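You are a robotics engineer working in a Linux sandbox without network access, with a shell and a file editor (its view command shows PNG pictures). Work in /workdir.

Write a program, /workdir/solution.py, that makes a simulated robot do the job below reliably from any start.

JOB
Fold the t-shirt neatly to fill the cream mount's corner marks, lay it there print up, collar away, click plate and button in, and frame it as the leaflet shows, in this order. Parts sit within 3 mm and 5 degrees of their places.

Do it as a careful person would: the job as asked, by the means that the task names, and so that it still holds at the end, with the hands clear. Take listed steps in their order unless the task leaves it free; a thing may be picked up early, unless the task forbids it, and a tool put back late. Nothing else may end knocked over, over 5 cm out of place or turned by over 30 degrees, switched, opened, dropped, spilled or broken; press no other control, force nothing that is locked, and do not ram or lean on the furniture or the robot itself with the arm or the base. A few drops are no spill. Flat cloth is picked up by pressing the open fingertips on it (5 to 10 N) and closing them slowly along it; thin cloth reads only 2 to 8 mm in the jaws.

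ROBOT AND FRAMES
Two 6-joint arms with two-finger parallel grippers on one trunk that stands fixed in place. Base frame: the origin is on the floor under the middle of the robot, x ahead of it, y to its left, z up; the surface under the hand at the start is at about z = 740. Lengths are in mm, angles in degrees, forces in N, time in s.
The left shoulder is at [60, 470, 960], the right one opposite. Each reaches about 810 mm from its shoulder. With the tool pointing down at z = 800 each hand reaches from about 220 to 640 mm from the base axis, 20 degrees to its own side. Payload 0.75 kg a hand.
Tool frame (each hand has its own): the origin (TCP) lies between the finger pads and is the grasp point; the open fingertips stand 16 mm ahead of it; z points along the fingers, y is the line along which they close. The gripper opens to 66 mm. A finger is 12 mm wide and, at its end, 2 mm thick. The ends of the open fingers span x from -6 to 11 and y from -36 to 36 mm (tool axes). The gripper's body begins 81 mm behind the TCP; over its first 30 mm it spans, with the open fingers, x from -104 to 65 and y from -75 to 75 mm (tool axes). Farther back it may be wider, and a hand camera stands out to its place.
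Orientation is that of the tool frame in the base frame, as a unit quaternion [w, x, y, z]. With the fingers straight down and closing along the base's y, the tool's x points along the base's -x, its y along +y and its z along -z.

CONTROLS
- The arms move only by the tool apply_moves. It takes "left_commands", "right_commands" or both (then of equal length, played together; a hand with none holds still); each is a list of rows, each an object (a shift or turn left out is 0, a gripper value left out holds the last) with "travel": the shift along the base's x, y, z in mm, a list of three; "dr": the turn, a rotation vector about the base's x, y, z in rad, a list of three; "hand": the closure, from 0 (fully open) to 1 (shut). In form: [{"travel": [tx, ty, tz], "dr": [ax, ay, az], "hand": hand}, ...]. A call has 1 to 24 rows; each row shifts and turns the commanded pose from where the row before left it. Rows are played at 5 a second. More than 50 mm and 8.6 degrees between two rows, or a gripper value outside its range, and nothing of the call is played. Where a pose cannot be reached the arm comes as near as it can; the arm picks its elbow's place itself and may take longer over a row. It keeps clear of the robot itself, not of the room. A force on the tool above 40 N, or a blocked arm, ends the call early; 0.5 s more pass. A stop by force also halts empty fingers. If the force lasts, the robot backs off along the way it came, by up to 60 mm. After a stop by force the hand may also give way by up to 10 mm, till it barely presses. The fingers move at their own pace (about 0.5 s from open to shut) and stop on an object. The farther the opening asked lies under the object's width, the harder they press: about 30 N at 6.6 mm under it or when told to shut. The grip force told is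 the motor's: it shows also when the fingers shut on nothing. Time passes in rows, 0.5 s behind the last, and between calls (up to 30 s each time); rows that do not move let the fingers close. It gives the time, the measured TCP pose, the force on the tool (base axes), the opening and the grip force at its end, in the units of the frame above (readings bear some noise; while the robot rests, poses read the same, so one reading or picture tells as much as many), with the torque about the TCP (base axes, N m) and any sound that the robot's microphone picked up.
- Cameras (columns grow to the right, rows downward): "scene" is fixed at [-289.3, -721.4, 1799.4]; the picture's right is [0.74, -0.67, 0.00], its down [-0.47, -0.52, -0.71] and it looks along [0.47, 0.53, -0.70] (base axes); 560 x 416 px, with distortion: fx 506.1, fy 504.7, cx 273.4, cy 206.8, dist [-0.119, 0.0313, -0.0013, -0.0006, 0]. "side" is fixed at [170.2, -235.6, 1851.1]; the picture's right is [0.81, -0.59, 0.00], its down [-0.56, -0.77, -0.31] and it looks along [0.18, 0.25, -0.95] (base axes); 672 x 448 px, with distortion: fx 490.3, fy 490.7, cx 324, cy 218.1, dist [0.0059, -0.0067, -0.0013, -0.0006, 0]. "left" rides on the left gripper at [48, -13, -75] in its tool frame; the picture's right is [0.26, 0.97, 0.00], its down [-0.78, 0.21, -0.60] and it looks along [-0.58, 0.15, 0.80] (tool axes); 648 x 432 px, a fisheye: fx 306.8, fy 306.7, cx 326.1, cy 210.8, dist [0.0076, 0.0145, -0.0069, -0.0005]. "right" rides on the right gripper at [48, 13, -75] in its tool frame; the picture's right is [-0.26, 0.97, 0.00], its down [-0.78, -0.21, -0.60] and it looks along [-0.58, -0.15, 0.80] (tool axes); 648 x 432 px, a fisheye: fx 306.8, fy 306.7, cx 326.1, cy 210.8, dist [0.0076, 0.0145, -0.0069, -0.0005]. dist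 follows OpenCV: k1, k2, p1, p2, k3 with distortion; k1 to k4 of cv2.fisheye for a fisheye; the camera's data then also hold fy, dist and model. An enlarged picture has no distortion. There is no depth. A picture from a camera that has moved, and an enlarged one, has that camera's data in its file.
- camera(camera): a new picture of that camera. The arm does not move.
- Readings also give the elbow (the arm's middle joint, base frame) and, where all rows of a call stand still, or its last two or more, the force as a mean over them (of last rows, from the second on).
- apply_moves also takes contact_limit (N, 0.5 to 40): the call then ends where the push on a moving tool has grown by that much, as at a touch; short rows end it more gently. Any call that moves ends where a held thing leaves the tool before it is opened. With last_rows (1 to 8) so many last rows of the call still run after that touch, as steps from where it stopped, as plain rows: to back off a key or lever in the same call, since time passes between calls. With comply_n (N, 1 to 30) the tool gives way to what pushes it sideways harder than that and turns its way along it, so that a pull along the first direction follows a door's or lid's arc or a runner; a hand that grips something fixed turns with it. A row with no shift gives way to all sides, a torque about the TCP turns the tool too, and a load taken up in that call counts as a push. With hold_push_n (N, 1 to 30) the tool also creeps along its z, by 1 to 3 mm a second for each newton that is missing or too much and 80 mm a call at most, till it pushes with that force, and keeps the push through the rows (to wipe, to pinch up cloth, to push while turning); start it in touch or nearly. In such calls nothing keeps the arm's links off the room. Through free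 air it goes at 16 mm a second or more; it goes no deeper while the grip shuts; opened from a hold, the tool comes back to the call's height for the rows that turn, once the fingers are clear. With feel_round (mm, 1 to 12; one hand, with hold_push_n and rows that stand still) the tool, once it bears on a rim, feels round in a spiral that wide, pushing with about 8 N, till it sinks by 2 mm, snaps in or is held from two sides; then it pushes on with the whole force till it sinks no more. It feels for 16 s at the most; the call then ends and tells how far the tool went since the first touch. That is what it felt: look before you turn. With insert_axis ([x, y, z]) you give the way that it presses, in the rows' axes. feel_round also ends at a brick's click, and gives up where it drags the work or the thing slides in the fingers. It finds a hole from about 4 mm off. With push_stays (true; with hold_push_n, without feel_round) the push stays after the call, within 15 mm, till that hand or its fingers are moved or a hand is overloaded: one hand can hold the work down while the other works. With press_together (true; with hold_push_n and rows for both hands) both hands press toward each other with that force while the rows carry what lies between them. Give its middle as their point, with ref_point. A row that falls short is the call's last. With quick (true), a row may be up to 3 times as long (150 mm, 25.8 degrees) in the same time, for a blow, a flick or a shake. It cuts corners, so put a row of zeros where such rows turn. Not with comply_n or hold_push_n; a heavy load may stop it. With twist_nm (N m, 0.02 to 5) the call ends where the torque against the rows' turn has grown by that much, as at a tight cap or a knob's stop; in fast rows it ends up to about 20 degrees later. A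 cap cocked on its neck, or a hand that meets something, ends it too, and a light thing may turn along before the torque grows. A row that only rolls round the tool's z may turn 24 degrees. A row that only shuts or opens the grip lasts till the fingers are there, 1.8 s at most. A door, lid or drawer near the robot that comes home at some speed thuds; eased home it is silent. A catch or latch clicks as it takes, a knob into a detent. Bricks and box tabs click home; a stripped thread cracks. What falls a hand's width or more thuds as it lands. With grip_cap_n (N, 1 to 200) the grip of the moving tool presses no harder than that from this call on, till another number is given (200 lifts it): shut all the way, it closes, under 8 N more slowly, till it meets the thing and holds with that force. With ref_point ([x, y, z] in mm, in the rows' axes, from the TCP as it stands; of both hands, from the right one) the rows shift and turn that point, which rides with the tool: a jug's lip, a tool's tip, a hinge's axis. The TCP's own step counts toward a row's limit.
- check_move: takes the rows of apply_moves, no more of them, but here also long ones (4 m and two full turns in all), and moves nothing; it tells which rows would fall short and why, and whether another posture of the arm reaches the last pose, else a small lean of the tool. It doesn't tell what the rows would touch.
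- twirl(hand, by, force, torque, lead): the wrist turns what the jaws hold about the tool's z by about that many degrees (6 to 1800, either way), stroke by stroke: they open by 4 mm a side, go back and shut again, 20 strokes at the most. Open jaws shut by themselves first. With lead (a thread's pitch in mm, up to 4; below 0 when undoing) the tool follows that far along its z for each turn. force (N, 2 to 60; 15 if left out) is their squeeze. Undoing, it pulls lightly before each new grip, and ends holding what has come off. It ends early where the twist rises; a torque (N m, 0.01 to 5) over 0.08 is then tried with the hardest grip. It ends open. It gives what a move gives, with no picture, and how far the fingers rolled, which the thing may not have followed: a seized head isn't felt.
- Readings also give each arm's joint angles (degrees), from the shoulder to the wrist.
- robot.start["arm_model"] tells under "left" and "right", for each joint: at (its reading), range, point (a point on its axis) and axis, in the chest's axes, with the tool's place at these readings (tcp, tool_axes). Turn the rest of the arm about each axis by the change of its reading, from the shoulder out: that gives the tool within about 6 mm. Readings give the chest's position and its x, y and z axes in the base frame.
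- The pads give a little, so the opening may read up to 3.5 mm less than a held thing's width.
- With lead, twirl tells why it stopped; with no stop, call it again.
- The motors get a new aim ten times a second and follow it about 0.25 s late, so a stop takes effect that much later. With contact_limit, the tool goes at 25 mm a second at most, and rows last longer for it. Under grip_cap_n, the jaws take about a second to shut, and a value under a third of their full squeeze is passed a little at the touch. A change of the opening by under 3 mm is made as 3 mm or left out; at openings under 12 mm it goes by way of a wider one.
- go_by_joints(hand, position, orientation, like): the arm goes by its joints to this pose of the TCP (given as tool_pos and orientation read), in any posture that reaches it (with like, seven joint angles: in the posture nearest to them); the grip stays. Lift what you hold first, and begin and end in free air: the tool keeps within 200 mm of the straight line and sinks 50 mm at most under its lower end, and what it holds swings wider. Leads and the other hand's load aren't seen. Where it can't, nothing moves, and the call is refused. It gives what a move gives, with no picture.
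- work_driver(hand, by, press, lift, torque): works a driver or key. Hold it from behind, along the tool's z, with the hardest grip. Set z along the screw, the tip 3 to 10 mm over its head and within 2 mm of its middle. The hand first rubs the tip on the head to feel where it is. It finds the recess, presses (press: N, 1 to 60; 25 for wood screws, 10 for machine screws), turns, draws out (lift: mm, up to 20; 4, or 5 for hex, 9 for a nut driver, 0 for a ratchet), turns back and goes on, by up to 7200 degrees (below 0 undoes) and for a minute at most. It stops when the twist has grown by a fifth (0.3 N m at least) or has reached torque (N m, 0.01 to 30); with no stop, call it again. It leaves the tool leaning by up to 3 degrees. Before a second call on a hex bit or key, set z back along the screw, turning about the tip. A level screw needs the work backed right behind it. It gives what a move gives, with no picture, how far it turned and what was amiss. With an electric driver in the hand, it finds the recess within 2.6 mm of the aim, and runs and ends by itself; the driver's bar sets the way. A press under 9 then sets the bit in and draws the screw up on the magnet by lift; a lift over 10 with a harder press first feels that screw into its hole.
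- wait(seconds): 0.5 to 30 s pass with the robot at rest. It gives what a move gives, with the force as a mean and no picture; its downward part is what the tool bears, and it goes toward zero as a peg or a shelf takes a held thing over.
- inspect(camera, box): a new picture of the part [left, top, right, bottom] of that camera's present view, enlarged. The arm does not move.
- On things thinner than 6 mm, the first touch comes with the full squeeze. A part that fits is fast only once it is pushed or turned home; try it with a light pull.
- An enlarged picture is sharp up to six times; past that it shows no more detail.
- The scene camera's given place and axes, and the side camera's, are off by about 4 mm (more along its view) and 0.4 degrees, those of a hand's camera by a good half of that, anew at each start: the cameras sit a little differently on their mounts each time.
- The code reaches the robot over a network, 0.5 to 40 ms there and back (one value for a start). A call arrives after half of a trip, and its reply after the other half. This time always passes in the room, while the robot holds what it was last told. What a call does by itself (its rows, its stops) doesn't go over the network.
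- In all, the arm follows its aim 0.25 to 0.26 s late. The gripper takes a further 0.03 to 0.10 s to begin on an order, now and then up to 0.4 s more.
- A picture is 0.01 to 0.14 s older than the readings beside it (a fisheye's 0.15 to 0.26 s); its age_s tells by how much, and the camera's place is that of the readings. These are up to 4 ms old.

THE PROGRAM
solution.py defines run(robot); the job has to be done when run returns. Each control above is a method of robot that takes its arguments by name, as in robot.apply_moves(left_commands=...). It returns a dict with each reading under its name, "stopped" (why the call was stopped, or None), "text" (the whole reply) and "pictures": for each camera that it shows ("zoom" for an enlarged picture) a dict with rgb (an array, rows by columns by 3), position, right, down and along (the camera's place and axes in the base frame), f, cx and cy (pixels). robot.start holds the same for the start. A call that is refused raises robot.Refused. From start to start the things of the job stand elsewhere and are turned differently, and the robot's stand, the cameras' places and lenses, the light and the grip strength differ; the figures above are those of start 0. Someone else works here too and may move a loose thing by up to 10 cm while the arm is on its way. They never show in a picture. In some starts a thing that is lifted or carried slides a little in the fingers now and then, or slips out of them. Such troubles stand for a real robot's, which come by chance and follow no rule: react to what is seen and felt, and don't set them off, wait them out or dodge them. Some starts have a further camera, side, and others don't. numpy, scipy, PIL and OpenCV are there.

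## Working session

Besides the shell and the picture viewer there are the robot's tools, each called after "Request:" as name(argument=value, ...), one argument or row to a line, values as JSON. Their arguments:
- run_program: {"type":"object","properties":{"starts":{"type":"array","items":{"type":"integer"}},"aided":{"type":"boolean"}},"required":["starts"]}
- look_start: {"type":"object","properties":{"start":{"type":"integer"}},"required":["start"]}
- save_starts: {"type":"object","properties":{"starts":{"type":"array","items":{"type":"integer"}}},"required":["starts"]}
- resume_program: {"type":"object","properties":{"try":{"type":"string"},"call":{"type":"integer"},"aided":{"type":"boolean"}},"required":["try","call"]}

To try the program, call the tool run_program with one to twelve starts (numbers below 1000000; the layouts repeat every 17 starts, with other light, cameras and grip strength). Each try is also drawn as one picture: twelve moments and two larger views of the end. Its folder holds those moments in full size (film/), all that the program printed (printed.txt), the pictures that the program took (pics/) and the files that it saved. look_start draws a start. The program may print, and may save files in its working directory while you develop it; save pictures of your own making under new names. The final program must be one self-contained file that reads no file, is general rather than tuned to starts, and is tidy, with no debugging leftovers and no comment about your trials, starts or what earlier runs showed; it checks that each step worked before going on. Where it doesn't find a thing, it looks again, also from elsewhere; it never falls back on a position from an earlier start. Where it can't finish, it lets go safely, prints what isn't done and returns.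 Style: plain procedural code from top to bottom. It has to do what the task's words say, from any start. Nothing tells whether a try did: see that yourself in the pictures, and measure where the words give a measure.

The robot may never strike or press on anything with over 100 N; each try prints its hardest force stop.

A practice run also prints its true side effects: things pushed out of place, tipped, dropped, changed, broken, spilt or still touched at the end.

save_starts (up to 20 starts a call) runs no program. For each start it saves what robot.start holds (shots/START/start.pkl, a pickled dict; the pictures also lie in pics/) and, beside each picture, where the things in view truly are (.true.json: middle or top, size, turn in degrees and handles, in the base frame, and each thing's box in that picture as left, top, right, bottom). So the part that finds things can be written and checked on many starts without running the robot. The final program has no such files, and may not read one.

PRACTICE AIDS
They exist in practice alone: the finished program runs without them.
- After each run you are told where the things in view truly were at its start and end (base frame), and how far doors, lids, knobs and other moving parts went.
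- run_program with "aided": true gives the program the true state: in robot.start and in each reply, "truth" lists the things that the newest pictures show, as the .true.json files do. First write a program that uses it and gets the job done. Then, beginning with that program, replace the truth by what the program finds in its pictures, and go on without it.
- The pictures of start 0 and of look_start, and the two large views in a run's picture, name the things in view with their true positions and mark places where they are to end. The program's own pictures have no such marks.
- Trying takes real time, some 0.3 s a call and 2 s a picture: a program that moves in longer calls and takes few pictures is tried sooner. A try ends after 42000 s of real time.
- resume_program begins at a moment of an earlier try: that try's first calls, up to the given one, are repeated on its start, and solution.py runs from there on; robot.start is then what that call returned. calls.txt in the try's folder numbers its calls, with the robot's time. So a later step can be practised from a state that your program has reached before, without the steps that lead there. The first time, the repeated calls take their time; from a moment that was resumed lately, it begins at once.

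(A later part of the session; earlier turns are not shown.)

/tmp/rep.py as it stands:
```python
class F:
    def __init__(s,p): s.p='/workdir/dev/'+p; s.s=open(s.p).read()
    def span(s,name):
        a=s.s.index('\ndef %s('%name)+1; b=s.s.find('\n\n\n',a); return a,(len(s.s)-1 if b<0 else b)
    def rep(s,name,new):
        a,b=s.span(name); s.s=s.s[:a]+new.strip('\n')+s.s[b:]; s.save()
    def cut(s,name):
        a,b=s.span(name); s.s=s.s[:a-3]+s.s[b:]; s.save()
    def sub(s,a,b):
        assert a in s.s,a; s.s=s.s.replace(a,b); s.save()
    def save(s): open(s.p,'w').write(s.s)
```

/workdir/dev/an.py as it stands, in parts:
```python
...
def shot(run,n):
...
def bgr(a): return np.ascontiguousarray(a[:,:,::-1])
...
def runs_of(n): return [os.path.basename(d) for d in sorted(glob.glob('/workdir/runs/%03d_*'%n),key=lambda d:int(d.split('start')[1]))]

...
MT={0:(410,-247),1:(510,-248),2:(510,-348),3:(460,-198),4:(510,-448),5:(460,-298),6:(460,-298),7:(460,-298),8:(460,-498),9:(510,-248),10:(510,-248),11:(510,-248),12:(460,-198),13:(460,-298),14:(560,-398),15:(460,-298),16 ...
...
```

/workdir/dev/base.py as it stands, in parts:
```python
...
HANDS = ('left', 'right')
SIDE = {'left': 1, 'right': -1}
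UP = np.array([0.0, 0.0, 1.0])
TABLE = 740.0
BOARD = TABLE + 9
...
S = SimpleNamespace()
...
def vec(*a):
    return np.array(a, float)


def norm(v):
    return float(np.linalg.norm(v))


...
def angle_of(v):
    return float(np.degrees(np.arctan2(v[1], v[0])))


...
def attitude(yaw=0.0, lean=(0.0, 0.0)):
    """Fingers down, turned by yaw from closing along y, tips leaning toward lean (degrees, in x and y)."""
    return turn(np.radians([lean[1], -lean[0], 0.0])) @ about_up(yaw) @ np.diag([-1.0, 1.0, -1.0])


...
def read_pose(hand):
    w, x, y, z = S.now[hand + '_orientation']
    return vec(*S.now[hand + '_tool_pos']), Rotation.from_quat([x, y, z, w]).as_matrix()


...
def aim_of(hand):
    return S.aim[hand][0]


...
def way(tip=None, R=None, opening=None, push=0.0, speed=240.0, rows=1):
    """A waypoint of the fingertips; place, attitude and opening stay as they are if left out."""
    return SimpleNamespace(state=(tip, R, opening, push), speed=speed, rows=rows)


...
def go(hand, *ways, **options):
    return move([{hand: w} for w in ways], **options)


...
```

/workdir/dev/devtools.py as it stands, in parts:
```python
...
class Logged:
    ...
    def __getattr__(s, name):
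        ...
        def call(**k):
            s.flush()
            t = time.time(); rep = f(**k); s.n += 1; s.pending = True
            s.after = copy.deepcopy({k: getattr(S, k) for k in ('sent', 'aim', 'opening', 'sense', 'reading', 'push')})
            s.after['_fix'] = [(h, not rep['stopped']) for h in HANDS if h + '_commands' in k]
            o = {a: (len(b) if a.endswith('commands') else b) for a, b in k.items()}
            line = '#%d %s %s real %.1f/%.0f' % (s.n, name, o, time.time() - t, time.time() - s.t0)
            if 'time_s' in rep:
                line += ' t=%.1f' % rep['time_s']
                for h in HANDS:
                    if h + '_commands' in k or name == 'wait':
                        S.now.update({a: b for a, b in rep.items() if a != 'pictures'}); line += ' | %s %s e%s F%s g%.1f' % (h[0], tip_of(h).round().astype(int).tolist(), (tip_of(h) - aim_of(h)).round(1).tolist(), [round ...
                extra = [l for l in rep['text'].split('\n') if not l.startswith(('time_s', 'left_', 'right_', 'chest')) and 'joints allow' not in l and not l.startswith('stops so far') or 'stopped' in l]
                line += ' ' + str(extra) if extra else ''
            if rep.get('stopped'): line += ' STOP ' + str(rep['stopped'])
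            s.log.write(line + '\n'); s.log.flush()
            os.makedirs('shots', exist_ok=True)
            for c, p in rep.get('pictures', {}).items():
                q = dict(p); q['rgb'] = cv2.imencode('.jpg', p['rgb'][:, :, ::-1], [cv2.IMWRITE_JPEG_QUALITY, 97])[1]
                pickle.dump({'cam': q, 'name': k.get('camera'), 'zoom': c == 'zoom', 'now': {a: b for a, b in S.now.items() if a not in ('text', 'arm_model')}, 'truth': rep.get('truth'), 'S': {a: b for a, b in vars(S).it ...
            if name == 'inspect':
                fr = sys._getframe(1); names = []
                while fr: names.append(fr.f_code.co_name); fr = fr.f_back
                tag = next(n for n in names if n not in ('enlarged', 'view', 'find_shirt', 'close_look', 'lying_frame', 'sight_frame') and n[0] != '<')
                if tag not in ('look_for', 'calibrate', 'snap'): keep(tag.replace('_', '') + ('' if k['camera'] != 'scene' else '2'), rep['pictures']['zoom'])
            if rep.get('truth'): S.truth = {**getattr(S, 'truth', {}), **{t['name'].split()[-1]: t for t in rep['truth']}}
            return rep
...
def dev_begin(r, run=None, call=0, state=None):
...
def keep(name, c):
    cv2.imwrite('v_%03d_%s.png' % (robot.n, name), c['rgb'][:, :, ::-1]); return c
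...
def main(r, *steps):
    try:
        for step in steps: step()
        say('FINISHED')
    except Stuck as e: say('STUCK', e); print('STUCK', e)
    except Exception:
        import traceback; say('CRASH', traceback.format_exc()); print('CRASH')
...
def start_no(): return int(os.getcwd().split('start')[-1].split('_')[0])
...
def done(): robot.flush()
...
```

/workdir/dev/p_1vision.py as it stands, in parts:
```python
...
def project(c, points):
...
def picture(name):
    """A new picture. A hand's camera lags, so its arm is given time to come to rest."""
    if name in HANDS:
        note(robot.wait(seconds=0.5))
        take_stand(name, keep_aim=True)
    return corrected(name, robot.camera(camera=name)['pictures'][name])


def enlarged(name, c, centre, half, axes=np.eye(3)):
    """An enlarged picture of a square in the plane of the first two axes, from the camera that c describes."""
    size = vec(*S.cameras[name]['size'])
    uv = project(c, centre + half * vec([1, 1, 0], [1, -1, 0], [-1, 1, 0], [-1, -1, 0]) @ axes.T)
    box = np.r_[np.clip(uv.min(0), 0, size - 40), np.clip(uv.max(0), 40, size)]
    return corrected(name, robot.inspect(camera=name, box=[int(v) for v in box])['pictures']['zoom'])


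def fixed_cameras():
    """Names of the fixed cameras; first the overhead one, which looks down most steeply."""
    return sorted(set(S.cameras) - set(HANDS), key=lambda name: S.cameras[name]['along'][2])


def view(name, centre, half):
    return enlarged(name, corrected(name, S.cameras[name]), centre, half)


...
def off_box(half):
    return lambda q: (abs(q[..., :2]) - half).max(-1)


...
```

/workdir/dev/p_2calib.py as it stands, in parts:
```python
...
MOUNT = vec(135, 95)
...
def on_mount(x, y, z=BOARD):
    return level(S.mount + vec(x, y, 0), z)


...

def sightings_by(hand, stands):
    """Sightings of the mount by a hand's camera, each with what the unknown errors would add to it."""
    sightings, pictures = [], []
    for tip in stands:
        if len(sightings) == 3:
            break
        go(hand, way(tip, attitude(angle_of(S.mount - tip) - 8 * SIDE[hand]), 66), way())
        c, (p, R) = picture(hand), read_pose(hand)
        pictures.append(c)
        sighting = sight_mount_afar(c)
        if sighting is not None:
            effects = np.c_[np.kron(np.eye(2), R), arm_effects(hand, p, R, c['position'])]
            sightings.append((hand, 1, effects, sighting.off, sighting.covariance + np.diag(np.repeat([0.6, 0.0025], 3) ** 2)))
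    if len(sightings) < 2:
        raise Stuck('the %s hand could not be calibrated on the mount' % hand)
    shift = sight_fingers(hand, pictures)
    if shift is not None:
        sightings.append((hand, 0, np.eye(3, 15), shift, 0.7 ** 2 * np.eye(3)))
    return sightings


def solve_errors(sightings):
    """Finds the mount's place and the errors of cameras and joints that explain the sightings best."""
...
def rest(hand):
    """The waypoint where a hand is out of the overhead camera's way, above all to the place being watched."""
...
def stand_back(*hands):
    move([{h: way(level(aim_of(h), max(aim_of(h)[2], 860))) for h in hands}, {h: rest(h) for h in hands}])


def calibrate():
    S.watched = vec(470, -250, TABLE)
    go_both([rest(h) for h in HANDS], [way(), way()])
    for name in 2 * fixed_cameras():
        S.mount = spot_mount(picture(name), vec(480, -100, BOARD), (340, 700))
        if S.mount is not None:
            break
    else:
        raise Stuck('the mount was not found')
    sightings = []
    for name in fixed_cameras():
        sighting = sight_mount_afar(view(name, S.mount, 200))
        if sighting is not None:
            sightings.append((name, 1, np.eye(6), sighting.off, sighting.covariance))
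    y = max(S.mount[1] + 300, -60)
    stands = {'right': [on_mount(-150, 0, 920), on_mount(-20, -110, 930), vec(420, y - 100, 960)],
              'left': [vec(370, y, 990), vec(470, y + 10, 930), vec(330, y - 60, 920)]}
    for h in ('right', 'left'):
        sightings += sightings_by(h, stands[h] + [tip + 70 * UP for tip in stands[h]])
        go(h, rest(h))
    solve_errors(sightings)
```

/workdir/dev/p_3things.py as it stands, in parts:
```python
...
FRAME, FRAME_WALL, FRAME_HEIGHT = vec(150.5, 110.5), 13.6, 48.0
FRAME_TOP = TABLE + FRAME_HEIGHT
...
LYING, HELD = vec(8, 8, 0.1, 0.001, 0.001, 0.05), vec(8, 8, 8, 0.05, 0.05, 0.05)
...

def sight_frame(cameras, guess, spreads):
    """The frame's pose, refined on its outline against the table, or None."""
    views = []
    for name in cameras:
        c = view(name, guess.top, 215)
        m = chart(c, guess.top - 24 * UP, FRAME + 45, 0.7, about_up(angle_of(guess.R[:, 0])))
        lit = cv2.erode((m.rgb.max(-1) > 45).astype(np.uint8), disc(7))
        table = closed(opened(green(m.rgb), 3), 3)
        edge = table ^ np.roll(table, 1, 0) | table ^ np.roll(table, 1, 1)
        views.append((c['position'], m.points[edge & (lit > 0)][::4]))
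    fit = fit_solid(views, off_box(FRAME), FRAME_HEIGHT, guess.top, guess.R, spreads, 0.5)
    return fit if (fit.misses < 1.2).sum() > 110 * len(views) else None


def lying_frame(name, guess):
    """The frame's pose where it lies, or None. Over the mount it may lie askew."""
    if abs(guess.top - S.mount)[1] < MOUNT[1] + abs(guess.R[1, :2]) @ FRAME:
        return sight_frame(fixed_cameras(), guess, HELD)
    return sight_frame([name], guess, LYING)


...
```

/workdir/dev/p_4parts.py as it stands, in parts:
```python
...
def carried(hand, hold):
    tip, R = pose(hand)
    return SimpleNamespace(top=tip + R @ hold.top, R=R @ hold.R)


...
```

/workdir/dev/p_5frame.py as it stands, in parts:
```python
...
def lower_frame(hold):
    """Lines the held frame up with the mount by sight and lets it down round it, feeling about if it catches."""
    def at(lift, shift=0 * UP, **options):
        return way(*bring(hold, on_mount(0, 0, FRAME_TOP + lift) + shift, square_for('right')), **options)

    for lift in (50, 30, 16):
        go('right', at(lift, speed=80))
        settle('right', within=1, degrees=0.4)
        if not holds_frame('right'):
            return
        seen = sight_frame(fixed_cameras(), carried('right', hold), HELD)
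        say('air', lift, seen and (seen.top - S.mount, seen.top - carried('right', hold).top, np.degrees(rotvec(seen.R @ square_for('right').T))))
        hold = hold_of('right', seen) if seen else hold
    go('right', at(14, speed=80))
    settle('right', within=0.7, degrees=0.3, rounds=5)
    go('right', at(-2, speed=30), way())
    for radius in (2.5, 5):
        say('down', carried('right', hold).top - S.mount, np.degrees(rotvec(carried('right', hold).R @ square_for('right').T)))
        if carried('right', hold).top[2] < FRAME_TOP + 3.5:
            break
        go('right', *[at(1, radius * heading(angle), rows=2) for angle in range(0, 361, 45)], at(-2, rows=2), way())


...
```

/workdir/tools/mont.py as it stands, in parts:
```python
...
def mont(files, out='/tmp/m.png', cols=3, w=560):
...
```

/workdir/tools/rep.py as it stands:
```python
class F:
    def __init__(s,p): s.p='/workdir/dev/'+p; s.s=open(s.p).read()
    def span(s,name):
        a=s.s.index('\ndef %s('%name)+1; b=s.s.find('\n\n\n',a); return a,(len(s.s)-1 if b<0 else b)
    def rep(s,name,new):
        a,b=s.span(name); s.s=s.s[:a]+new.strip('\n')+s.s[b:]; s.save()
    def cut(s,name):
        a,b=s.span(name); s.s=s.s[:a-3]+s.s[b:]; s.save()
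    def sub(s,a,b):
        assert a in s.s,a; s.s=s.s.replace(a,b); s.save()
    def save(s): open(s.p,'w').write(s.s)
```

View /tmp/m.png

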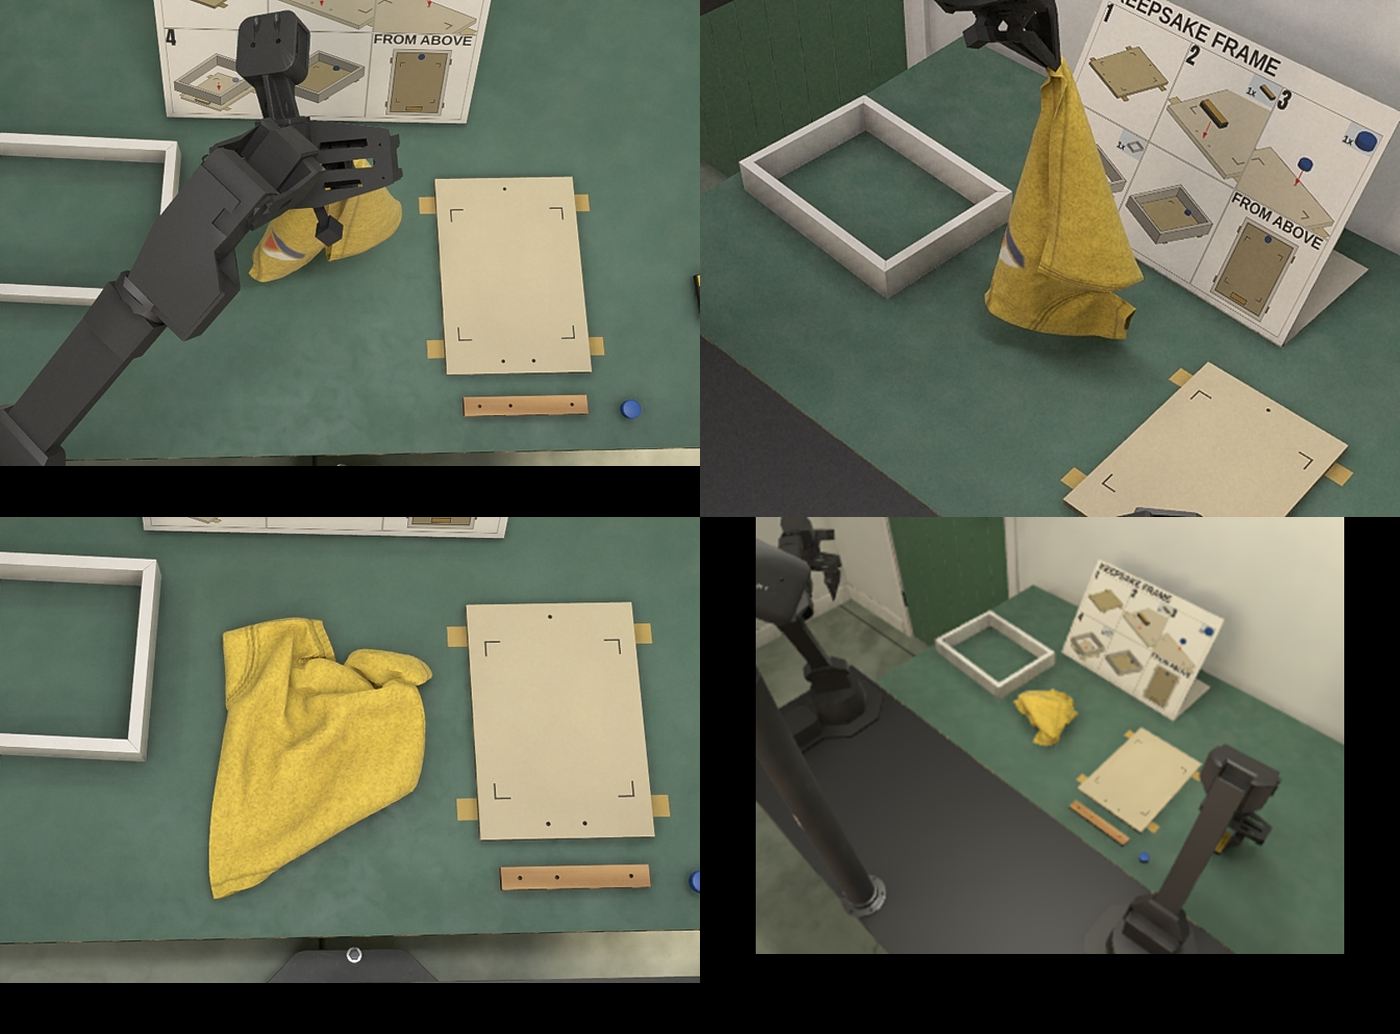

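```bash
cd /workdir; python3 - <<'E'
exec(open('/workdir/tools/rep.py').read())
f=F('p_2calib.py')
f.sub('''def sightings_by(hand, stands):
    """Sightings of the mount by a hand's camera, each with what the unknown errors would add to it."""
    sightings, pictures = [], []
    for tip in stands:
        if len(sightings) == 3:
            break
        go(hand, way(tip, attitude(angle_of(S.mount - tip) - 8 * SIDE[hand]), 66), way())
        c, (p, R) = picture(hand), read_pose(hand)
''','''def lookouts(hand):
    """Places from which a hand's camera sees the mount."""
    y = max(S.mount[1] + 300, -60)
    tips = {'right': [on_mount(-150, 0, 920), on_mount(-20, -110, 930), vec(420, y - 100, 960)],
            'left': [vec(370, y, 990), vec(470, y + 10, 930), vec(330, y - 60, 920)]}[hand]
    return tips + [tip + 70 * UP for tip in tips]


def look_from(hand, tip):
    go(hand, way(tip, attitude(angle_of(S.mount - tip) - 8 * SIDE[hand]), 66), way())
    return picture(hand)


def sightings_by(hand):
    """Sightings of the mount by a hand's camera, each with what the unknown errors would add to it."""
    sightings, pictures = [], []
    for tip in lookouts(hand):
        if len(sightings) == 3:
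            break
        c, (p, R) = look_from(hand, tip), read_pose(hand)
''')
f.sub('''    y = max(S.mount[1] + 300, -60)
    stands = {'right': [on_mount(-150, 0, 920), on_mount(-20, -110, 930), vec(420, y - 100, 960)],
              'left': [vec(370, y, 990), vec(470, y + 10, 930), vec(330, y - 60, 920)]}
    for h in ('right', 'left'):
        sightings += sightings_by(h, stands[h] + [tip + 70 * UP for tip in stands[h]])
        go(h, rest(h))
    solve_errors(sightings)''','''    for h in ('right', 'left'):
        sightings += sightings_by(h)
        go(h, rest(h))
    solve_errors(sightings)


def two_views(centre, half):
    """Enlarged pictures of a place near the mount from two sides. If there is one fixed camera only, an idle hand's helps out."""
    pictures = [view(name, centre, half) for name in fixed_cameras()]
    if len(pictures) < 2:
        idle = max(HANDS, key=lambda h: norm(aim_of(h) - centre))
        pictures.append(enlarged(idle, look_from(idle, lookouts(idle)[1]), centre, half))
        go(idle, rest(idle))
    return pictures''')
f=F('p_3things.py')
f.sub('''def sight_frame(cameras, guess, spreads):
    """The frame's pose, refined on its outline against the table, or None."""
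    views = []
    for name in cameras:
        c = view(name, guess.top, 215)
''','''def sight_frame(guess, camera=None):
    """The frame's pose, refined on its outline against the table, or None. One camera will do if it lies level on the table."""
    pictures, spreads = ([view(camera, guess.top, 215)], LYING) if camera else (two_views(guess.top, 215), HELD)
    views = []
    for c in pictures:
''')
f.rep('lying_frame','''
def lying_frame(camera, guess):
    """The frame's pose where it lies, or None. Over the mount it may lie askew."""
    over_mount = abs(guess.top - S.mount)[1] < MOUNT[1] + abs(guess.R[1, :2]) @ FRAME
    return sight_frame(guess, None if over_mount else camera)
''')
f=F('p_5frame.py')
f.sub("sight_frame(fixed_cameras(), carried('right', hold), HELD)","sight_frame(carried('right', hold))")
f=F('devtools.py'); f.sub("'lying_frame', 'sight_frame')","'lying_frame', 'sight_frame', 'two_views')")
f.sub("('' if k['camera'] != 'scene' else '2')","{'scene': '2', 'left': '3'}.get(k['camera'], '')")
E
grep -n "sight_frame" dev/p_*.py; for s in 375 378 381; do grep -n "^frame right\|^sits\|^air" -B1 runs/060_start$s/log.txt | cut -c1-150 | head -n 12; done
```

```text
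dev/p_3things.py:24:def sight_frame(guess, camera=None):
dev/p_3things.py:41:    return sight_frame(guess, None if over_mount else camera)
dev/p_5frame.py:87:        seen = sight_frame(carried('right', hold))
304-#236 inspect {'camera': 'scene', 'box': [242, 89, 390, 183]} real 0.9/3454
305:sits [ 36.3 623.   39. ] 0.0 10.0
--
317-#247 inspect {'camera': 'scene', 'box': [179, 150, 368, 296]} real 1.6/3498
318:sits [-25.6 249.2  39. ] 0.0 -0.3
--
323-#252 inspect {'camera': 'scene', 'box': [179, 151, 368, 297]} real 0.5/3512
324:frame right [488.4   2.2 788. ] -0.4 0.0
--
329-#257 inspect {'camera': 'scene', 'box': [144, 200, 383, 413]} real 0.5/3526
330:air 50 (array([-0.3, -4.7, 93. ]), array([-0.5, -4.6,  5.3]), array([-0.6, -0.6, -0.1]))
--
366-#292 inspect {'camera': 'scene', 'box': [256, 267, 560, 416]} real 0.9/3463
367:sits [-30.  737.1  39. ] 0.0 0.9
--
379-#303 inspect {'camera': 'scene', 'box': [180, 192, 456, 416]} real 1.0/3496
380:sits [-25.7 446.9  39. ] 0.0 -0.2
--
384-#307 inspect {'camera': 'scene', 'box': [179, 193, 457, 416]} real 0.6/3512
385:frame right [485.9  -1.  788. ] -0.2 0.0
--
391-#313 inspect {'camera': 'scene', 'box': [92, 98, 317, 263]} real 0.6/3539
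392:air 50 (array([-0.6,  1. , 87.5]), array([-0.4,  0.8, -1.6]), array([-0.7, -0.5, -0. ]))
--
313-#240 inspect {'camera': 'scene', 'box': [194, 216, 482, 416]} real 1.1/3380
314:sits [-33.3 628.3  39. ] 0.0 -0.5
--
326-#251 inspect {'camera': 'scene', 'box': [132, 152, 368, 337]} real 1.1/3438
327:sits [-11.2 297.6  39. ] 0.0 -0.3
--
333-#257 inspect {'camera': 'scene', 'box': [131, 153, 367, 339]} real 0.6/3455
334:frame right [449.5  -0.1 788. ] -0.3 0.0
--
340-#263 inspect {'camera': 'scene', 'box': [90, 96, 292, 231]} real 0.6/3471
341:air 50 (array([ 0.1, -2.1, 84.7]), array([ 0.1, -1. , -2.6]), array([-1. , -0.7, -0.4]))
--
```

```bash
cd /workdir; sed -n '376,384p' runs/060_start378/log.txt | cut -c1-170; sed -n '324,328p' runs/060_start381/log.txt | cut -c1-170;  sed -n '315,319p' runs/060_start375/log.txt | cut -c1-170; tools/b <<'E'
def run(r):
    s=start_no(); dev_begin(r,'060_start%d'%s,{378:301,381:249,375:245}[s])
    main(r,set_frame); done()
E
```

```text
#300 apply_moves {'left_commands': 6} real 3.0/3489 t=447.7 | l [491, 102, 796] e[3.2, -1.9, 0.9] F[1, 0, -6] g25.7
#301 apply_moves {'left_commands': 17} real 5.1/3494 t=451.6 | l [169, 642, 1039] e[-0.5, 1.7, -0.6] F[-3, -4, -5] g25.7
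#302 camera {'camera': 'scene'} real 0.6/3494
#303 inspect {'camera': 'scene', 'box': [180, 192, 456, 416]} real 1.0/3496
sits [-25.7 446.9  39. ] 0.0 -0.2
#304 apply_moves {'right_commands': 16} real 6.4/3502 t=455.9 | r [486, -102, 803] e[0.4, 0.9, 2.5] F[2, 2, 4] g42.9
#305 inspect {'camera': 'scene', 'box': [179, 193, 457, 416]} real 0.6/3503
#306 apply_moves {'right_commands': 8} real 8.3/3511 t=458.8 | r [484, -103, 762] e[-1.9, -0.7, -3.9] F[-1, -1, 3] g13.5
#307 inspect {'camera': 'scene', 'box': [179, 193, 457, 416]} real 0.6/3512
#249 apply_moves {'left_commands': 16} real 10.4/3436 t=372.0 | l [172, 644, 1045] e[2.2, 4.4, 5.1] F[-2, -4, -5] g25.7
#250 camera {'camera': 'scene'} real 0.7/3436
#251 inspect {'camera': 'scene', 'box': [132, 152, 368, 337]} real 1.1/3438
sits [-11.2 297.6  39. ] 0.0 -0.3
#252 apply_moves {'right_commands': 16} real 8.7/3446 t=376.1 | r [443, -107, 797] e[-6.3, -3.1, -3.8] F[-4, -4, 2] g42.9
#245 apply_moves {'left_commands': 17} real 8.0/3496 t=383.5 | l [172, 642, 1043] e[1.6, 1.6, 3.1] F[-2, -5, -5] g25.7
#246 camera {'camera': 'scene'} real 0.6/3496
#247 inspect {'camera': 'scene', 'box': [179, 150, 368, 296]} real 1.6/3498
sits [-25.6 249.2  39. ] 0.0 -0.3
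#248 apply_moves {'right_commands': 17} real 6.1/3505 t=388.5 | r [484, -106, 800] e[-2.9, -2.5, -1.0] F[-6, -5, 3] g30.0
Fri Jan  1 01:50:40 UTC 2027
```

Request:
resume_program(
  try="060_start378",
  call=301,
  aided=true,
)

```text
start 378: the program ran to its end; ended at 527 s after 52 calls; force stops 0; side effects: none; picture: runs/062_start378/film.png
truly, at the start (base frame, mm): yellow baby t-shirt middle [513.0, -127.0, 763.0], its own corners (two of the hem, then the upper outer ends) [[569.0, -176.0, 775.0], [417.0, -178.0, 742.0], [499.0, -32.0, 741.0], [588.0, -159.0, 767.0]], the middle of its top edge [579.0, -172.0, 742.0], 25% lying open; open box frame middle [529.0, 120.0, 764.0], turned 92.0 degrees; keepsake plate middle [473.0, -260.0, 748.0], turned -100.0 degrees; keepsake button middle [317.0, -188.0, 748.0], turned -140.0 degrees; peg holder middle [333.0, -453.0, 744.0], turned -90.0 degrees; leaflet middle [793.0, -271.0, 873.0], turned -79.0 degrees
truly, at the end (base frame, mm): yellow baby t-shirt middle [497.0, -444.0, 762.0], its own corners (two of the hem, then the upper outer ends) [[592.0, -432.0, 767.0], [586.0, -459.0, 769.0], [490.0, -462.0, 766.0], [510.0, -419.0, 758.0]], the middle of its top edge [566.0, -447.0, 766.0], 26% lying open; open box frame middle [511.0, -447.0, 764.0], turned 90.0 degrees; keepsake plate middle [391.0, -447.0, 750.0], turned -90.0 degrees; keepsake button middle [629.0, -448.0, 751.0], turned 174.0 degrees; peg holder middle [333.0, -453.0, 744.0], turned -90.0 degrees
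```

```bash
cd /workdir; W=200 tools/g 62 '^(air|down|sits|frame|STUCK|CRASH|FINI|CLOSE|UNRE)|STOP'; ls runs/062_start378/*.png; tail -n 1 runs/062_start378/log.txt; grep "^#" runs/062_start378/log.txt | tail -n 1 | cut -c1-120
```

```text
== 062_start378
sits [-25.7 446.8 39. ] 0.0 -0.3
frame right [486.2 -0.9 788. ] -0.3 0.0
air 50 (([-1.2, 4.8, 88.6]), ([-1.5, 5.6, -1. ]), ([-0.2, -0.5, 0.4]))
air 30 (([ 0.6, -4.2, 68.2]), ([ 0.6, -3.9, -0.5]), ([ 0.1, -0.2, -0.3]))
air 16 (([ 0.5, 0.8, 54.2]), ([0.4, 0.4, 0.8]), ([-0.4, 0.2, -0.2]))
down [ 0.8 0.1 43.4] [-0. -0.7 0.4]
down [ 1.2 0.2 39.2] [-0. -0. -0.]
sits [ 1.8 -0.4 39.1] 0.4 0.2
FINISHED
runs/062_start378/film.png
runs/062_start378/v_303_findframe2.png
runs/062_start378/v_305_findframe2.png
runs/062_start378/v_307_findframe2.png
runs/062_start378/v_313_lowerframe2.png
runs/062_start378/v_317_lowerframe3.png
runs/062_start378/v_323_lowerframe2.png
runs/062_start378/v_327_lowerframe3.png
runs/062_start378/v_332_lowerframe2.png
runs/062_start378/v_336_lowerframe3.png
runs/062_start378/v_348_findframe2.png
runs/062_start378/v_352_findframe3.png
FINISHED
#353 apply_moves {'left_commands': 17} real 4.0/111 t=527.0 | l [170, 643, 1039] e[-0.5, 3.5, -0.5] F[-1, -5, -5] g63.7
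```

```bash
cd /workdir; cat > /tmp/fr.py <<'E'
exec(open('/workdir/dev/an.py').read())
run=sys.argv[1]; ims=[]
A=sorted(int(f.split('v_')[-1][:3]) for f in glob.glob(f'runs/{run}/v_*frame3.png'))
B=sorted(int(f.split('v_')[-1][:3]) for f in glob.glob(f'runs/{run}/v_*frame2.png'))
for a in A:
    b=max(x for x in B if x<a)
    c1,c2=shot(run,b),shot(run,a)
    t=[x for x in c2['_truth'] if 'frame' in x['name']]
    true=vec(*t[0]['centre'])+24*UP+S.mount-vec(*MT[int(run.split('start')[1])%17],BOARD)
    two_views=lambda *a:[c1,c2]
    out=[]
    for d in ((0,0,0),(0,4,0),(0,-4,0),(3,0,3)):
        f=sight_frame(SimpleNamespace(top=true+d,R=np.eye(3)))
        out.append(None if f is None else ((f.top-true).round(1).tolist(),int((f.misses<1.2).sum())))
    print(a,true-S.mount,out)
    for c in (c1,c2):
        im=bgr(c['rgb'])
        for dz in (0,-48):
            P=true+vec([1,1,0],[1,-1,0],[-1,-1,0],[-1,1,0])*np.r_[FRAME,0]+dz*UP
            cv2.polylines(im,[(project(c,P)*8).astype(np.int32)],True,(0,0,255),1,cv2.LINE_AA,3)
        ims.append(im)
mont(ims[:4],cols=2,w=700)
E
python3 /tmp/fr.py 062_start378
```

```text
317 [ 0.  2. 88.] [([-0.6, 3.2, 0.5], 336), ([-0.6, 3.3, 0.6], 332), ([-0.7, 3.0, 0.5], 323), ([-0.6, 3.5, 0.6], 368)]
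327 [ 2. -3. 68.] [([-0.9, -0.7, 0.2], 305), ([-0.9, -0.9, 0.2], 295), ([-0.9, -0.7, 0.2], 295), ([-0.6, -0.7, 0.2], 297)]
336 [ 1.  1. 53.] [([0.5, 0.7, 1.3], 254), ([0.6, 0.7, 1.3], 257), ([1.8, 0.9, 1.1], 277), ([0.9, 0.6, 1.3], 258)]
352 [ 1.  1. 39.] [([0.4, -1.8, 0.1], 417), ([-0.1, -1.5, 0.4], 441), ([0.0, -1.7, 0.3], 430), ([0.2, -2.1, -0.1], 404)]
```

View /tmp/m.png

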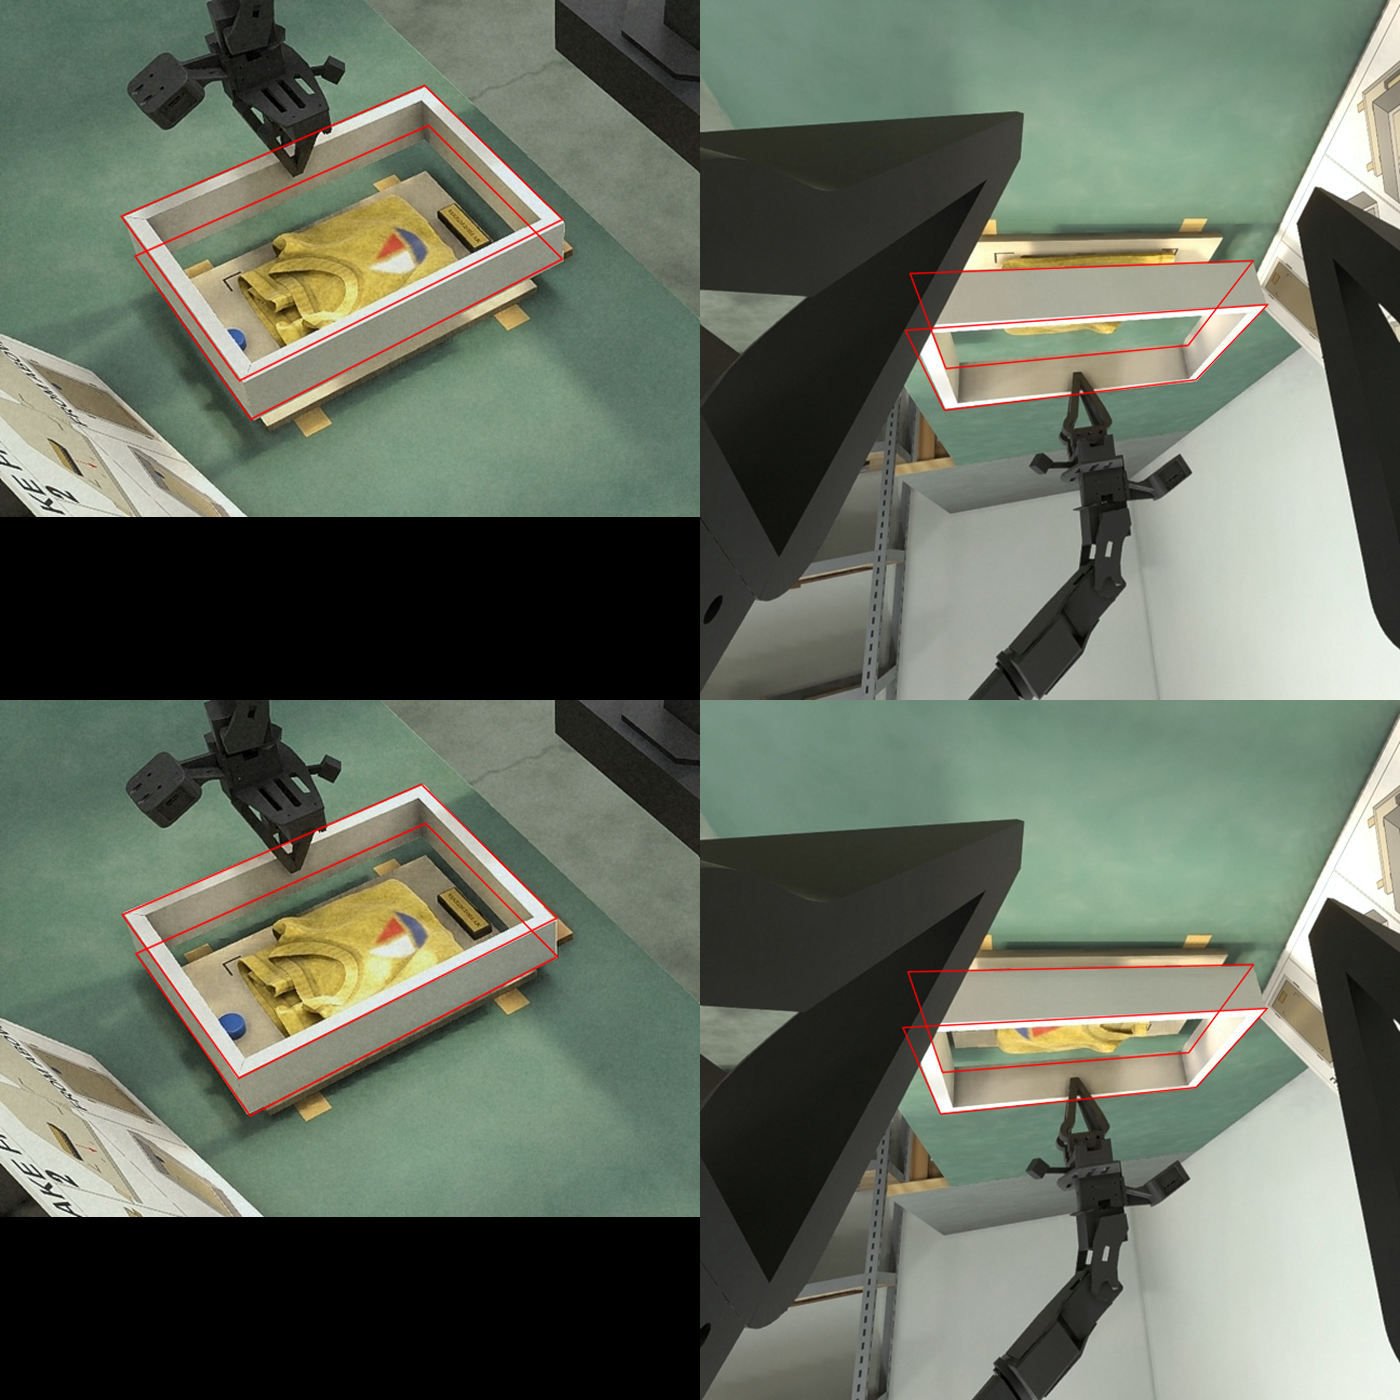

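```bash
cd /workdir; python3 - <<'E'
exec(open('/workdir/tools/rep.py').read())
f=F('p_2calib.py')
f.rep('two_views','''
def two_views(centre, half):
    """Pictures of a place by the mount from two sides. If there is one fixed camera only, the right hand's helps out."""
    pictures = [view(name, centre, half) for name in fixed_cameras()]
    if len(pictures) > 1:
        return pictures
    if norm(aim_of('right') - centre) < half:
        return pictures + [picture('right')]
    pictures.append(look_from('right', lookouts('right')[1]))
    stand_back('right')
    return pictures
''')
f=F('p_3things.py'); f.sub("FRAME + 45, 0.7","FRAME + 80, 0.7")
f=F('devtools.py'); f.sub("            if name == 'inspect':\n","            if name == 'camera' and sys._getframe(2).f_code.co_name in ('two_views', 'look_from') and hasattr(S, 'lane'): keep('frame3', rep['pictures'][k['camera']])\n            if name == 'inspect':\n")
E
sed -i 's/v_\*frame2.png/v_*frame2.png/' /tmp/fr.py
tools/b <<'E'
def run(r):
    s=start_no(); dev_begin(r,'060_start%d'%s,{378:301,381:249,375:245}[s])
    main(r,set_frame); done()
E
```

```text
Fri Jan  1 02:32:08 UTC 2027
```

Request:
resume_program(
  try="060_start378",
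  call=301,
  aided=true,
)

```text
start 378: the program ran to its end; ended at 492 s after 36 calls; force stops 0; side effects: none; picture: runs/063_start378/film.png
truly, at the start (base frame, mm): yellow baby t-shirt middle [513.0, -127.0, 763.0], its own corners (two of the hem, then the upper outer ends) [[569.0, -176.0, 775.0], [417.0, -178.0, 742.0], [499.0, -32.0, 741.0], [588.0, -159.0, 767.0]], the middle of its top edge [579.0, -172.0, 742.0], 25% lying open; open box frame middle [529.0, 120.0, 764.0], turned 92.0 degrees; keepsake plate middle [473.0, -260.0, 748.0], turned -100.0 degrees; keepsake button middle [317.0, -188.0, 748.0], turned -140.0 degrees; peg holder middle [333.0, -453.0, 744.0], turned -90.0 degrees; leaflet middle [793.0, -271.0, 873.0], turned -79.0 degrees
truly, at the end (base frame, mm): yellow baby t-shirt middle [497.0, -444.0, 762.0], its own corners (two of the hem, then the upper outer ends) [[592.0, -432.0, 767.0], [586.0, -459.0, 769.0], [490.0, -462.0, 766.0], [510.0, -419.0, 758.0]], the middle of its top edge [566.0, -447.0, 766.0], 26% lying open; open box frame middle [511.0, -446.0, 764.0], turned 90.0 degrees; keepsake plate middle [391.0, -447.0, 750.0], turned -90.0 degrees; keepsake button middle [629.0, -448.0, 751.0], turned 174.0 degrees; peg holder middle [333.0, -453.0, 744.0], turned -90.0 degrees
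```

```bash
cd /workdir; W=200 tools/g 63 '^(air|down|sits|frame|STUCK|CRASH|FINI|CLOSE|UNRE)|STOP'; sed -i 's/mont(ims\[:4\],cols=2,w=700)/mont(ims[1::2],cols=2,w=650)/' /tmp/fr.py; python3 /tmp/fr.py 063_start378
```

```text
== 063_start378
sits [-25.7 446.8 39. ] 0.0 -0.2
frame right [486.2 -1.1 788. ] -0.2 0.0
air 50 (([-0.5, 1. , 87. ]), ([-0.7, 1.8, -0.7]), ([-0.7, -0.9, -0. ]))
air 30 (([-5.9, -1.6, 61.9]), ([-6.7, -0.6, -7. ]), ([-2.9, -1.5, 1.5]))
air 16 (([ 6.4, -0.8, 57.9]), ([6.8, 0.6, 3.6]), ([ 0.7, 1.2, -1.7]))
down [ 0.1 0.1 39.8] [-0.3 -0.1 0.2]
sits [ 1.5 0.7 39.1] 0.4 -0.1
FINISHED
315 [ 0.  1. 87.] [([0.3, 0.6, -0.0], 380), ([0.3, 0.5, -0.0], 372), ([0.3, 0.7, 0.2], 323), ([0.4, 0.7, 0.1], 341)]
320 [ 1. -0. 68.] [([-6.1, -0.7, -5.8], 275), ([-0.7, 0.0, 0.6], 326), ([-0.8, -0.2, 0.5], 349), ([-6.4, -1.3, -6.4], 296)]
327 [ 7.  1. 61.] [([0.7, -1.4, 0.3], 276), ([0.6, -1.5, 0.0], 330), ([0.8, -1.4, 0.4], 265), ([0.7, -0.6, 4.1], 226)]
336 [ 1.  2. 39.] [([0.4, -1.5, 0.2], 408), ([0.4, -1.6, 0.2], 414), ([0.4, -1.7, 0.2], 415), ([0.5, -1.6, 0.3], 413)]
```

View /tmp/m.png

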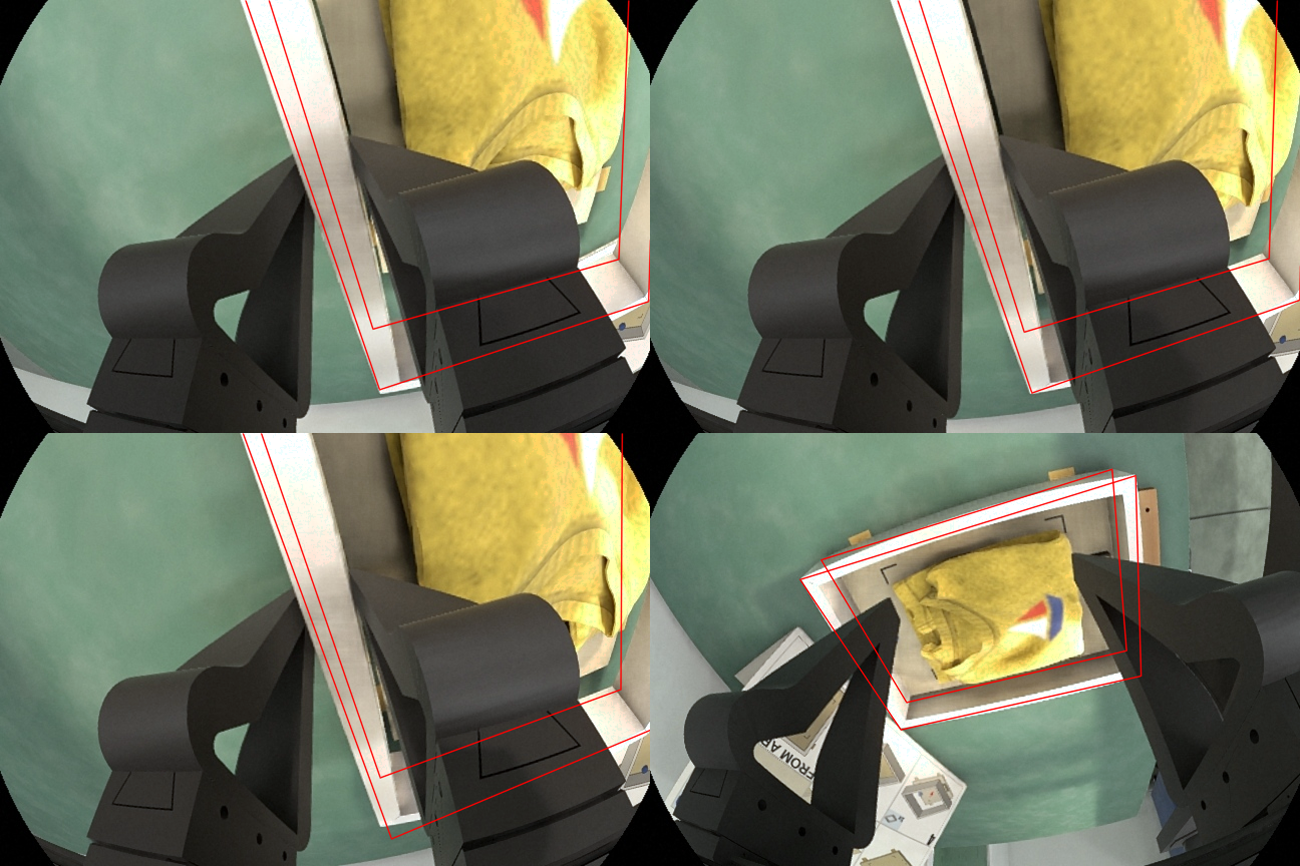

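```bash
cd /workdir; python3 - <<'E'
exec(open('/workdir/tools/rep.py').read())
f=F('p_3things.py')
f.sub('''        views.append((c['position'], m.points[edge & (lit > 0)][::4]))
''','''        eye, line = c['position'], m.points[edge & (lit > 0)][::4]
        beside_mount = [off_box(MOUNT)(eye + (line - eye) * (z - eye[2]) / (line[:, 2:] - eye[2]) - S.mount) > 2.5 for z in (TABLE, BOARD)]
        views.append((eye, line[np.all(beside_mount, 0)]))
''')
E
python3 /tmp/fr.py 063_start378; python3 /tmp/fr.py 062_start378; cat > /tmp/fr2.py <<'E'
exec(open('/workdir/dev/an.py').read())
for run in runs_of(60):
    A=sorted(int(f.split('v_')[-1][:3]) for f in glob.glob(f'runs/{run}/v_*lowerframe.png'))
    B=sorted(int(f.split('v_')[-1][:3]) for f in glob.glob(f'runs/{run}/v_*lowerframe2.png'))
    for b in B[:3]:
        cs=[shot(run,n) for n in (b-1,b) if n in A or n in B]
        t=[x for x in cs[-1]['_truth'] if 'frame' in x['name']]
        true=vec(*t[0]['centre'])+24*UP+S.mount-vec(*MT[int(run.split('start')[1])%17],BOARD)
        two_views=lambda *a:cs
        out=[]
        for d in ((0,0,0),(0,4,0),(3,-2,3)):
            f=sight_frame(SimpleNamespace(top=true+d,R=np.eye(3)))
            out.append(None if f is None else ((f.top-true).round(1).tolist(),int((f.misses<1.2).sum())))
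        print(run[-3:],len(cs),round(true[2]-FRAME_TOP),out)
E
python3 /tmp/fr2.py
```

```text
315 [ 0.  1. 87.] [([0.3, 0.6, -0.0], 378), ([0.3, 0.5, -0.0], 372), ([0.3, 0.7, 0.2], 321), ([0.4, 0.6, 0.2], 339)]
320 [ 1. -0. 68.] [([-0.9, -0.3, 0.3], 303), ([-0.7, 0.0, 0.5], 322), ([-0.6, -0.2, 0.6], 341), ([-0.5, -0.3, 0.7], 346)]
327 [ 7.  1. 61.] [([0.8, -1.4, 0.4], 276), ([0.6, -1.5, 0.2], 328), ([0.9, -1.4, 0.8], 264), ([0.7, -0.6, 4.2], 224)]
336 [ 1.  2. 39.] [([0.4, -1.5, 0.2], 408), ([0.4, -1.6, 0.2], 414), ([0.4, -1.7, 0.2], 415), ([0.5, -1.6, 0.3], 413)]
317 [ 0.  2. 88.] [([-0.7, 3.0, 0.4], 371), ([-0.6, 3.3, 0.6], 355), ([-0.4, 3.2, 0.6], 349), ([0.3, 4.6, 1.3], 433)]
327 [ 2. -3. 68.] [([-0.2, -0.4, 0.5], 452), ([-0.3, -1.2, 0.2], 405), ([-0.7, -0.2, 0.4], 453), ([-0.4, -0.3, 0.4], 422)]
336 [ 1.  1. 53.] [([0.4, 0.4, 1.1], 352), ([0.2, -0.1, 0.9], 371), ([0.9, -0.2, 0.7], 356), ([1.1, -0.1, 0.6], 382)]
352 [ 1.  1. 39.] [([0.1, -1.6, 0.3], 560), ([-0.1, -1.6, 0.4], 528), ([-0.0, -1.6, 0.3], 582), ([-0.2, -1.5, 0.4], 546)]
374 2 48 [([-0.3, -0.1, 1.4], 607), ([-0.3, 0.1, 1.2], 635), ([-0.3, -0.0, 1.2], 649)]
374 2 28 [([0.3, 0.5, 0.4], 547), ([0.3, 0.4, 0.5], 572), ([0.2, 0.4, 0.8], 573)]
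374 2 16 [([-0.4, 0.7, 0.2], 535), ([-0.4, 0.8, 0.1], 548), ([-0.5, 0.8, 0.0], 538)]
375 1 47 [([0.8, -0.4, 5.0], 236), ([0.9, 0.2, 4.1], 240), ([0.6, -1.0, 6.4], 229)]
375 1 23 [([0.7, -0.8, 4.2], 216), ([1.0, -0.2, 2.8], 204), ([0.7, -1.0, 4.7], 218)]
375 1 10 [([0.7, -2.9, 5.9], 264), ([0.9, -2.3, 4.2], 260), ([1.3, -1.7, 2.9], 255)]
376 2 49 [([0.2, 0.6, 0.7], 388), ([0.3, 0.4, 0.3], 330), ([0.1, 0.5, 0.4], 359)]
376 2 25 [([0.6, -0.8, 1.0], 376), ([0.7, -0.6, 0.6], 371), ([0.8, -0.7, 0.7], 381)]
376 2 13 [([1.0, -1.0, -0.2], 333), ([1.1, -1.1, 0.1], 331), ([1.2, -1.0, 0.4], 339)]
377 2 45 [([-0.8, 0.7, 1.4], 479), ([-0.8, 0.5, 1.6], 480), ([-0.8, 0.6, 1.4], 501)]
377 2 28 [([-0.1, 0.7, 1.4], 477), ([-0.1, 0.7, 1.1], 471), ([-0.1, 0.6, 1.0], 477)]
377 2 14 [([0.6, 0.9, 1.3], 518), ([0.6, 0.9, 1.7], 514), ([0.7, 1.0, 1.3], 493)]
378 1 49 [([-1.1, -0.7, -0.9], 260), ([-1.0, -0.3, -0.6], 278), ([-0.9, -0.2, -0.5], 254)]
378 1 29 [([-0.4, -1.4, -0.7], 206), ([-3.1, -3.3, -4.0], 198), ([-0.6, -1.5, -1.0], 218)]
378 1 16 [([-4.1, -3.2, -5.1], 152), ([-3.4, -1.4, -5.1], 159), ([-3.7, -4.6, -3.1], 149)]
379 2 48 [([0.5, -0.3, -0.2], 446), ([0.7, -0.2, -0.4], 440), ([0.5, -0.1, -0.1], 393)]
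379 2 28 [([1.7, -1.7, -0.3], 432), ([1.5, -1.8, -0.2], 410), ([1.7, -1.7, -0.0], 406)]
379 2 15 [([1.0, -0.2, 0.6], 443), ([1.0, -0.3, 0.4], 405), ([1.0, -0.3, 0.5], 424)]
380 2 49 [([0.1, -0.7, 1.1], 418), ([0.2, -0.5, 1.1], 436), ([0.0, -0.7, 1.1], 436)]
380 2 28 [([-2.0, -0.5, 2.3], 382), ([-1.7, -0.6, 2.3], 373), ([-1.5, -0.9, 2.3], 404)]
380 2 13 [([0.1, -0.6, 2.7], 319), ([-0.5, -0.6, 3.2], 327), ([-0.2, -0.5, 2.7], 327)]
381 1 46 [([-0.4, -1.2, -0.7], 280), ([-0.4, -0.8, -0.6], 277), ([-0.4, -0.9, -0.7], 325)]
381 1 30 [([0.3, -1.3, 0.7], 295), ([0.3, -1.1, 0.8], 288), ([0.3, -0.8, 1.1], 295)]
381 1 16 [([3.2, 16.2, 16.5], 242), ([3.1, 14.0, 15.7], 241), ([3.0, 12.8, 15.4], 242)]
382 2 48 [([-0.6, 0.1, 1.6], 542), ([-0.6, 0.2, 1.7], 576), ([-0.6, 0.1, 1.6], 537)]
382 2 27 [([-0.0, -0.6, 1.6], 495), ([-0.0, -0.7, 1.7], 471), ([-0.0, -0.6, 1.6], 501)]
382 2 14 [([-1.0, -0.1, 0.6], 490), ([-1.0, -0.0, 0.6], 492), ([-1.1, -0.1, 0.6], 500)]
384 1 46 [([-0.0, 2.3, 0.5], 206), ([-0.1, 2.7, -0.3], 203), ([-0.5, 1.7, 1.4], 195)]
384 1 24 [([0.0, 0.1, 0.6], 219), ([0.0, 1.3, -1.0], 232), ([0.1, 0.2, 0.6], 222)]
384 1 15 [([1.1, 2.3, -2.3], 215), ([1.0, 3.3, -3.4], 202), ([1.0, 1.2, -0.3], 222)]
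385 2 48 [([0.8, 0.5, 1.2], 429), ([0.7, 0.4, 1.3], 449), ([0.8, 0.4, 1.2], 464)]
385 2 28 [([0.0, -0.5, 0.6], 576), ([-0.0, -0.6, 0.7], 558), ([0.0, -0.6, 0.5], 564)]
385 2 15 [([0.6, -0.8, 1.0], 517), ([0.7, -0.8, 1.0], 513), ([0.8, -0.8, 0.9], 510)]
```

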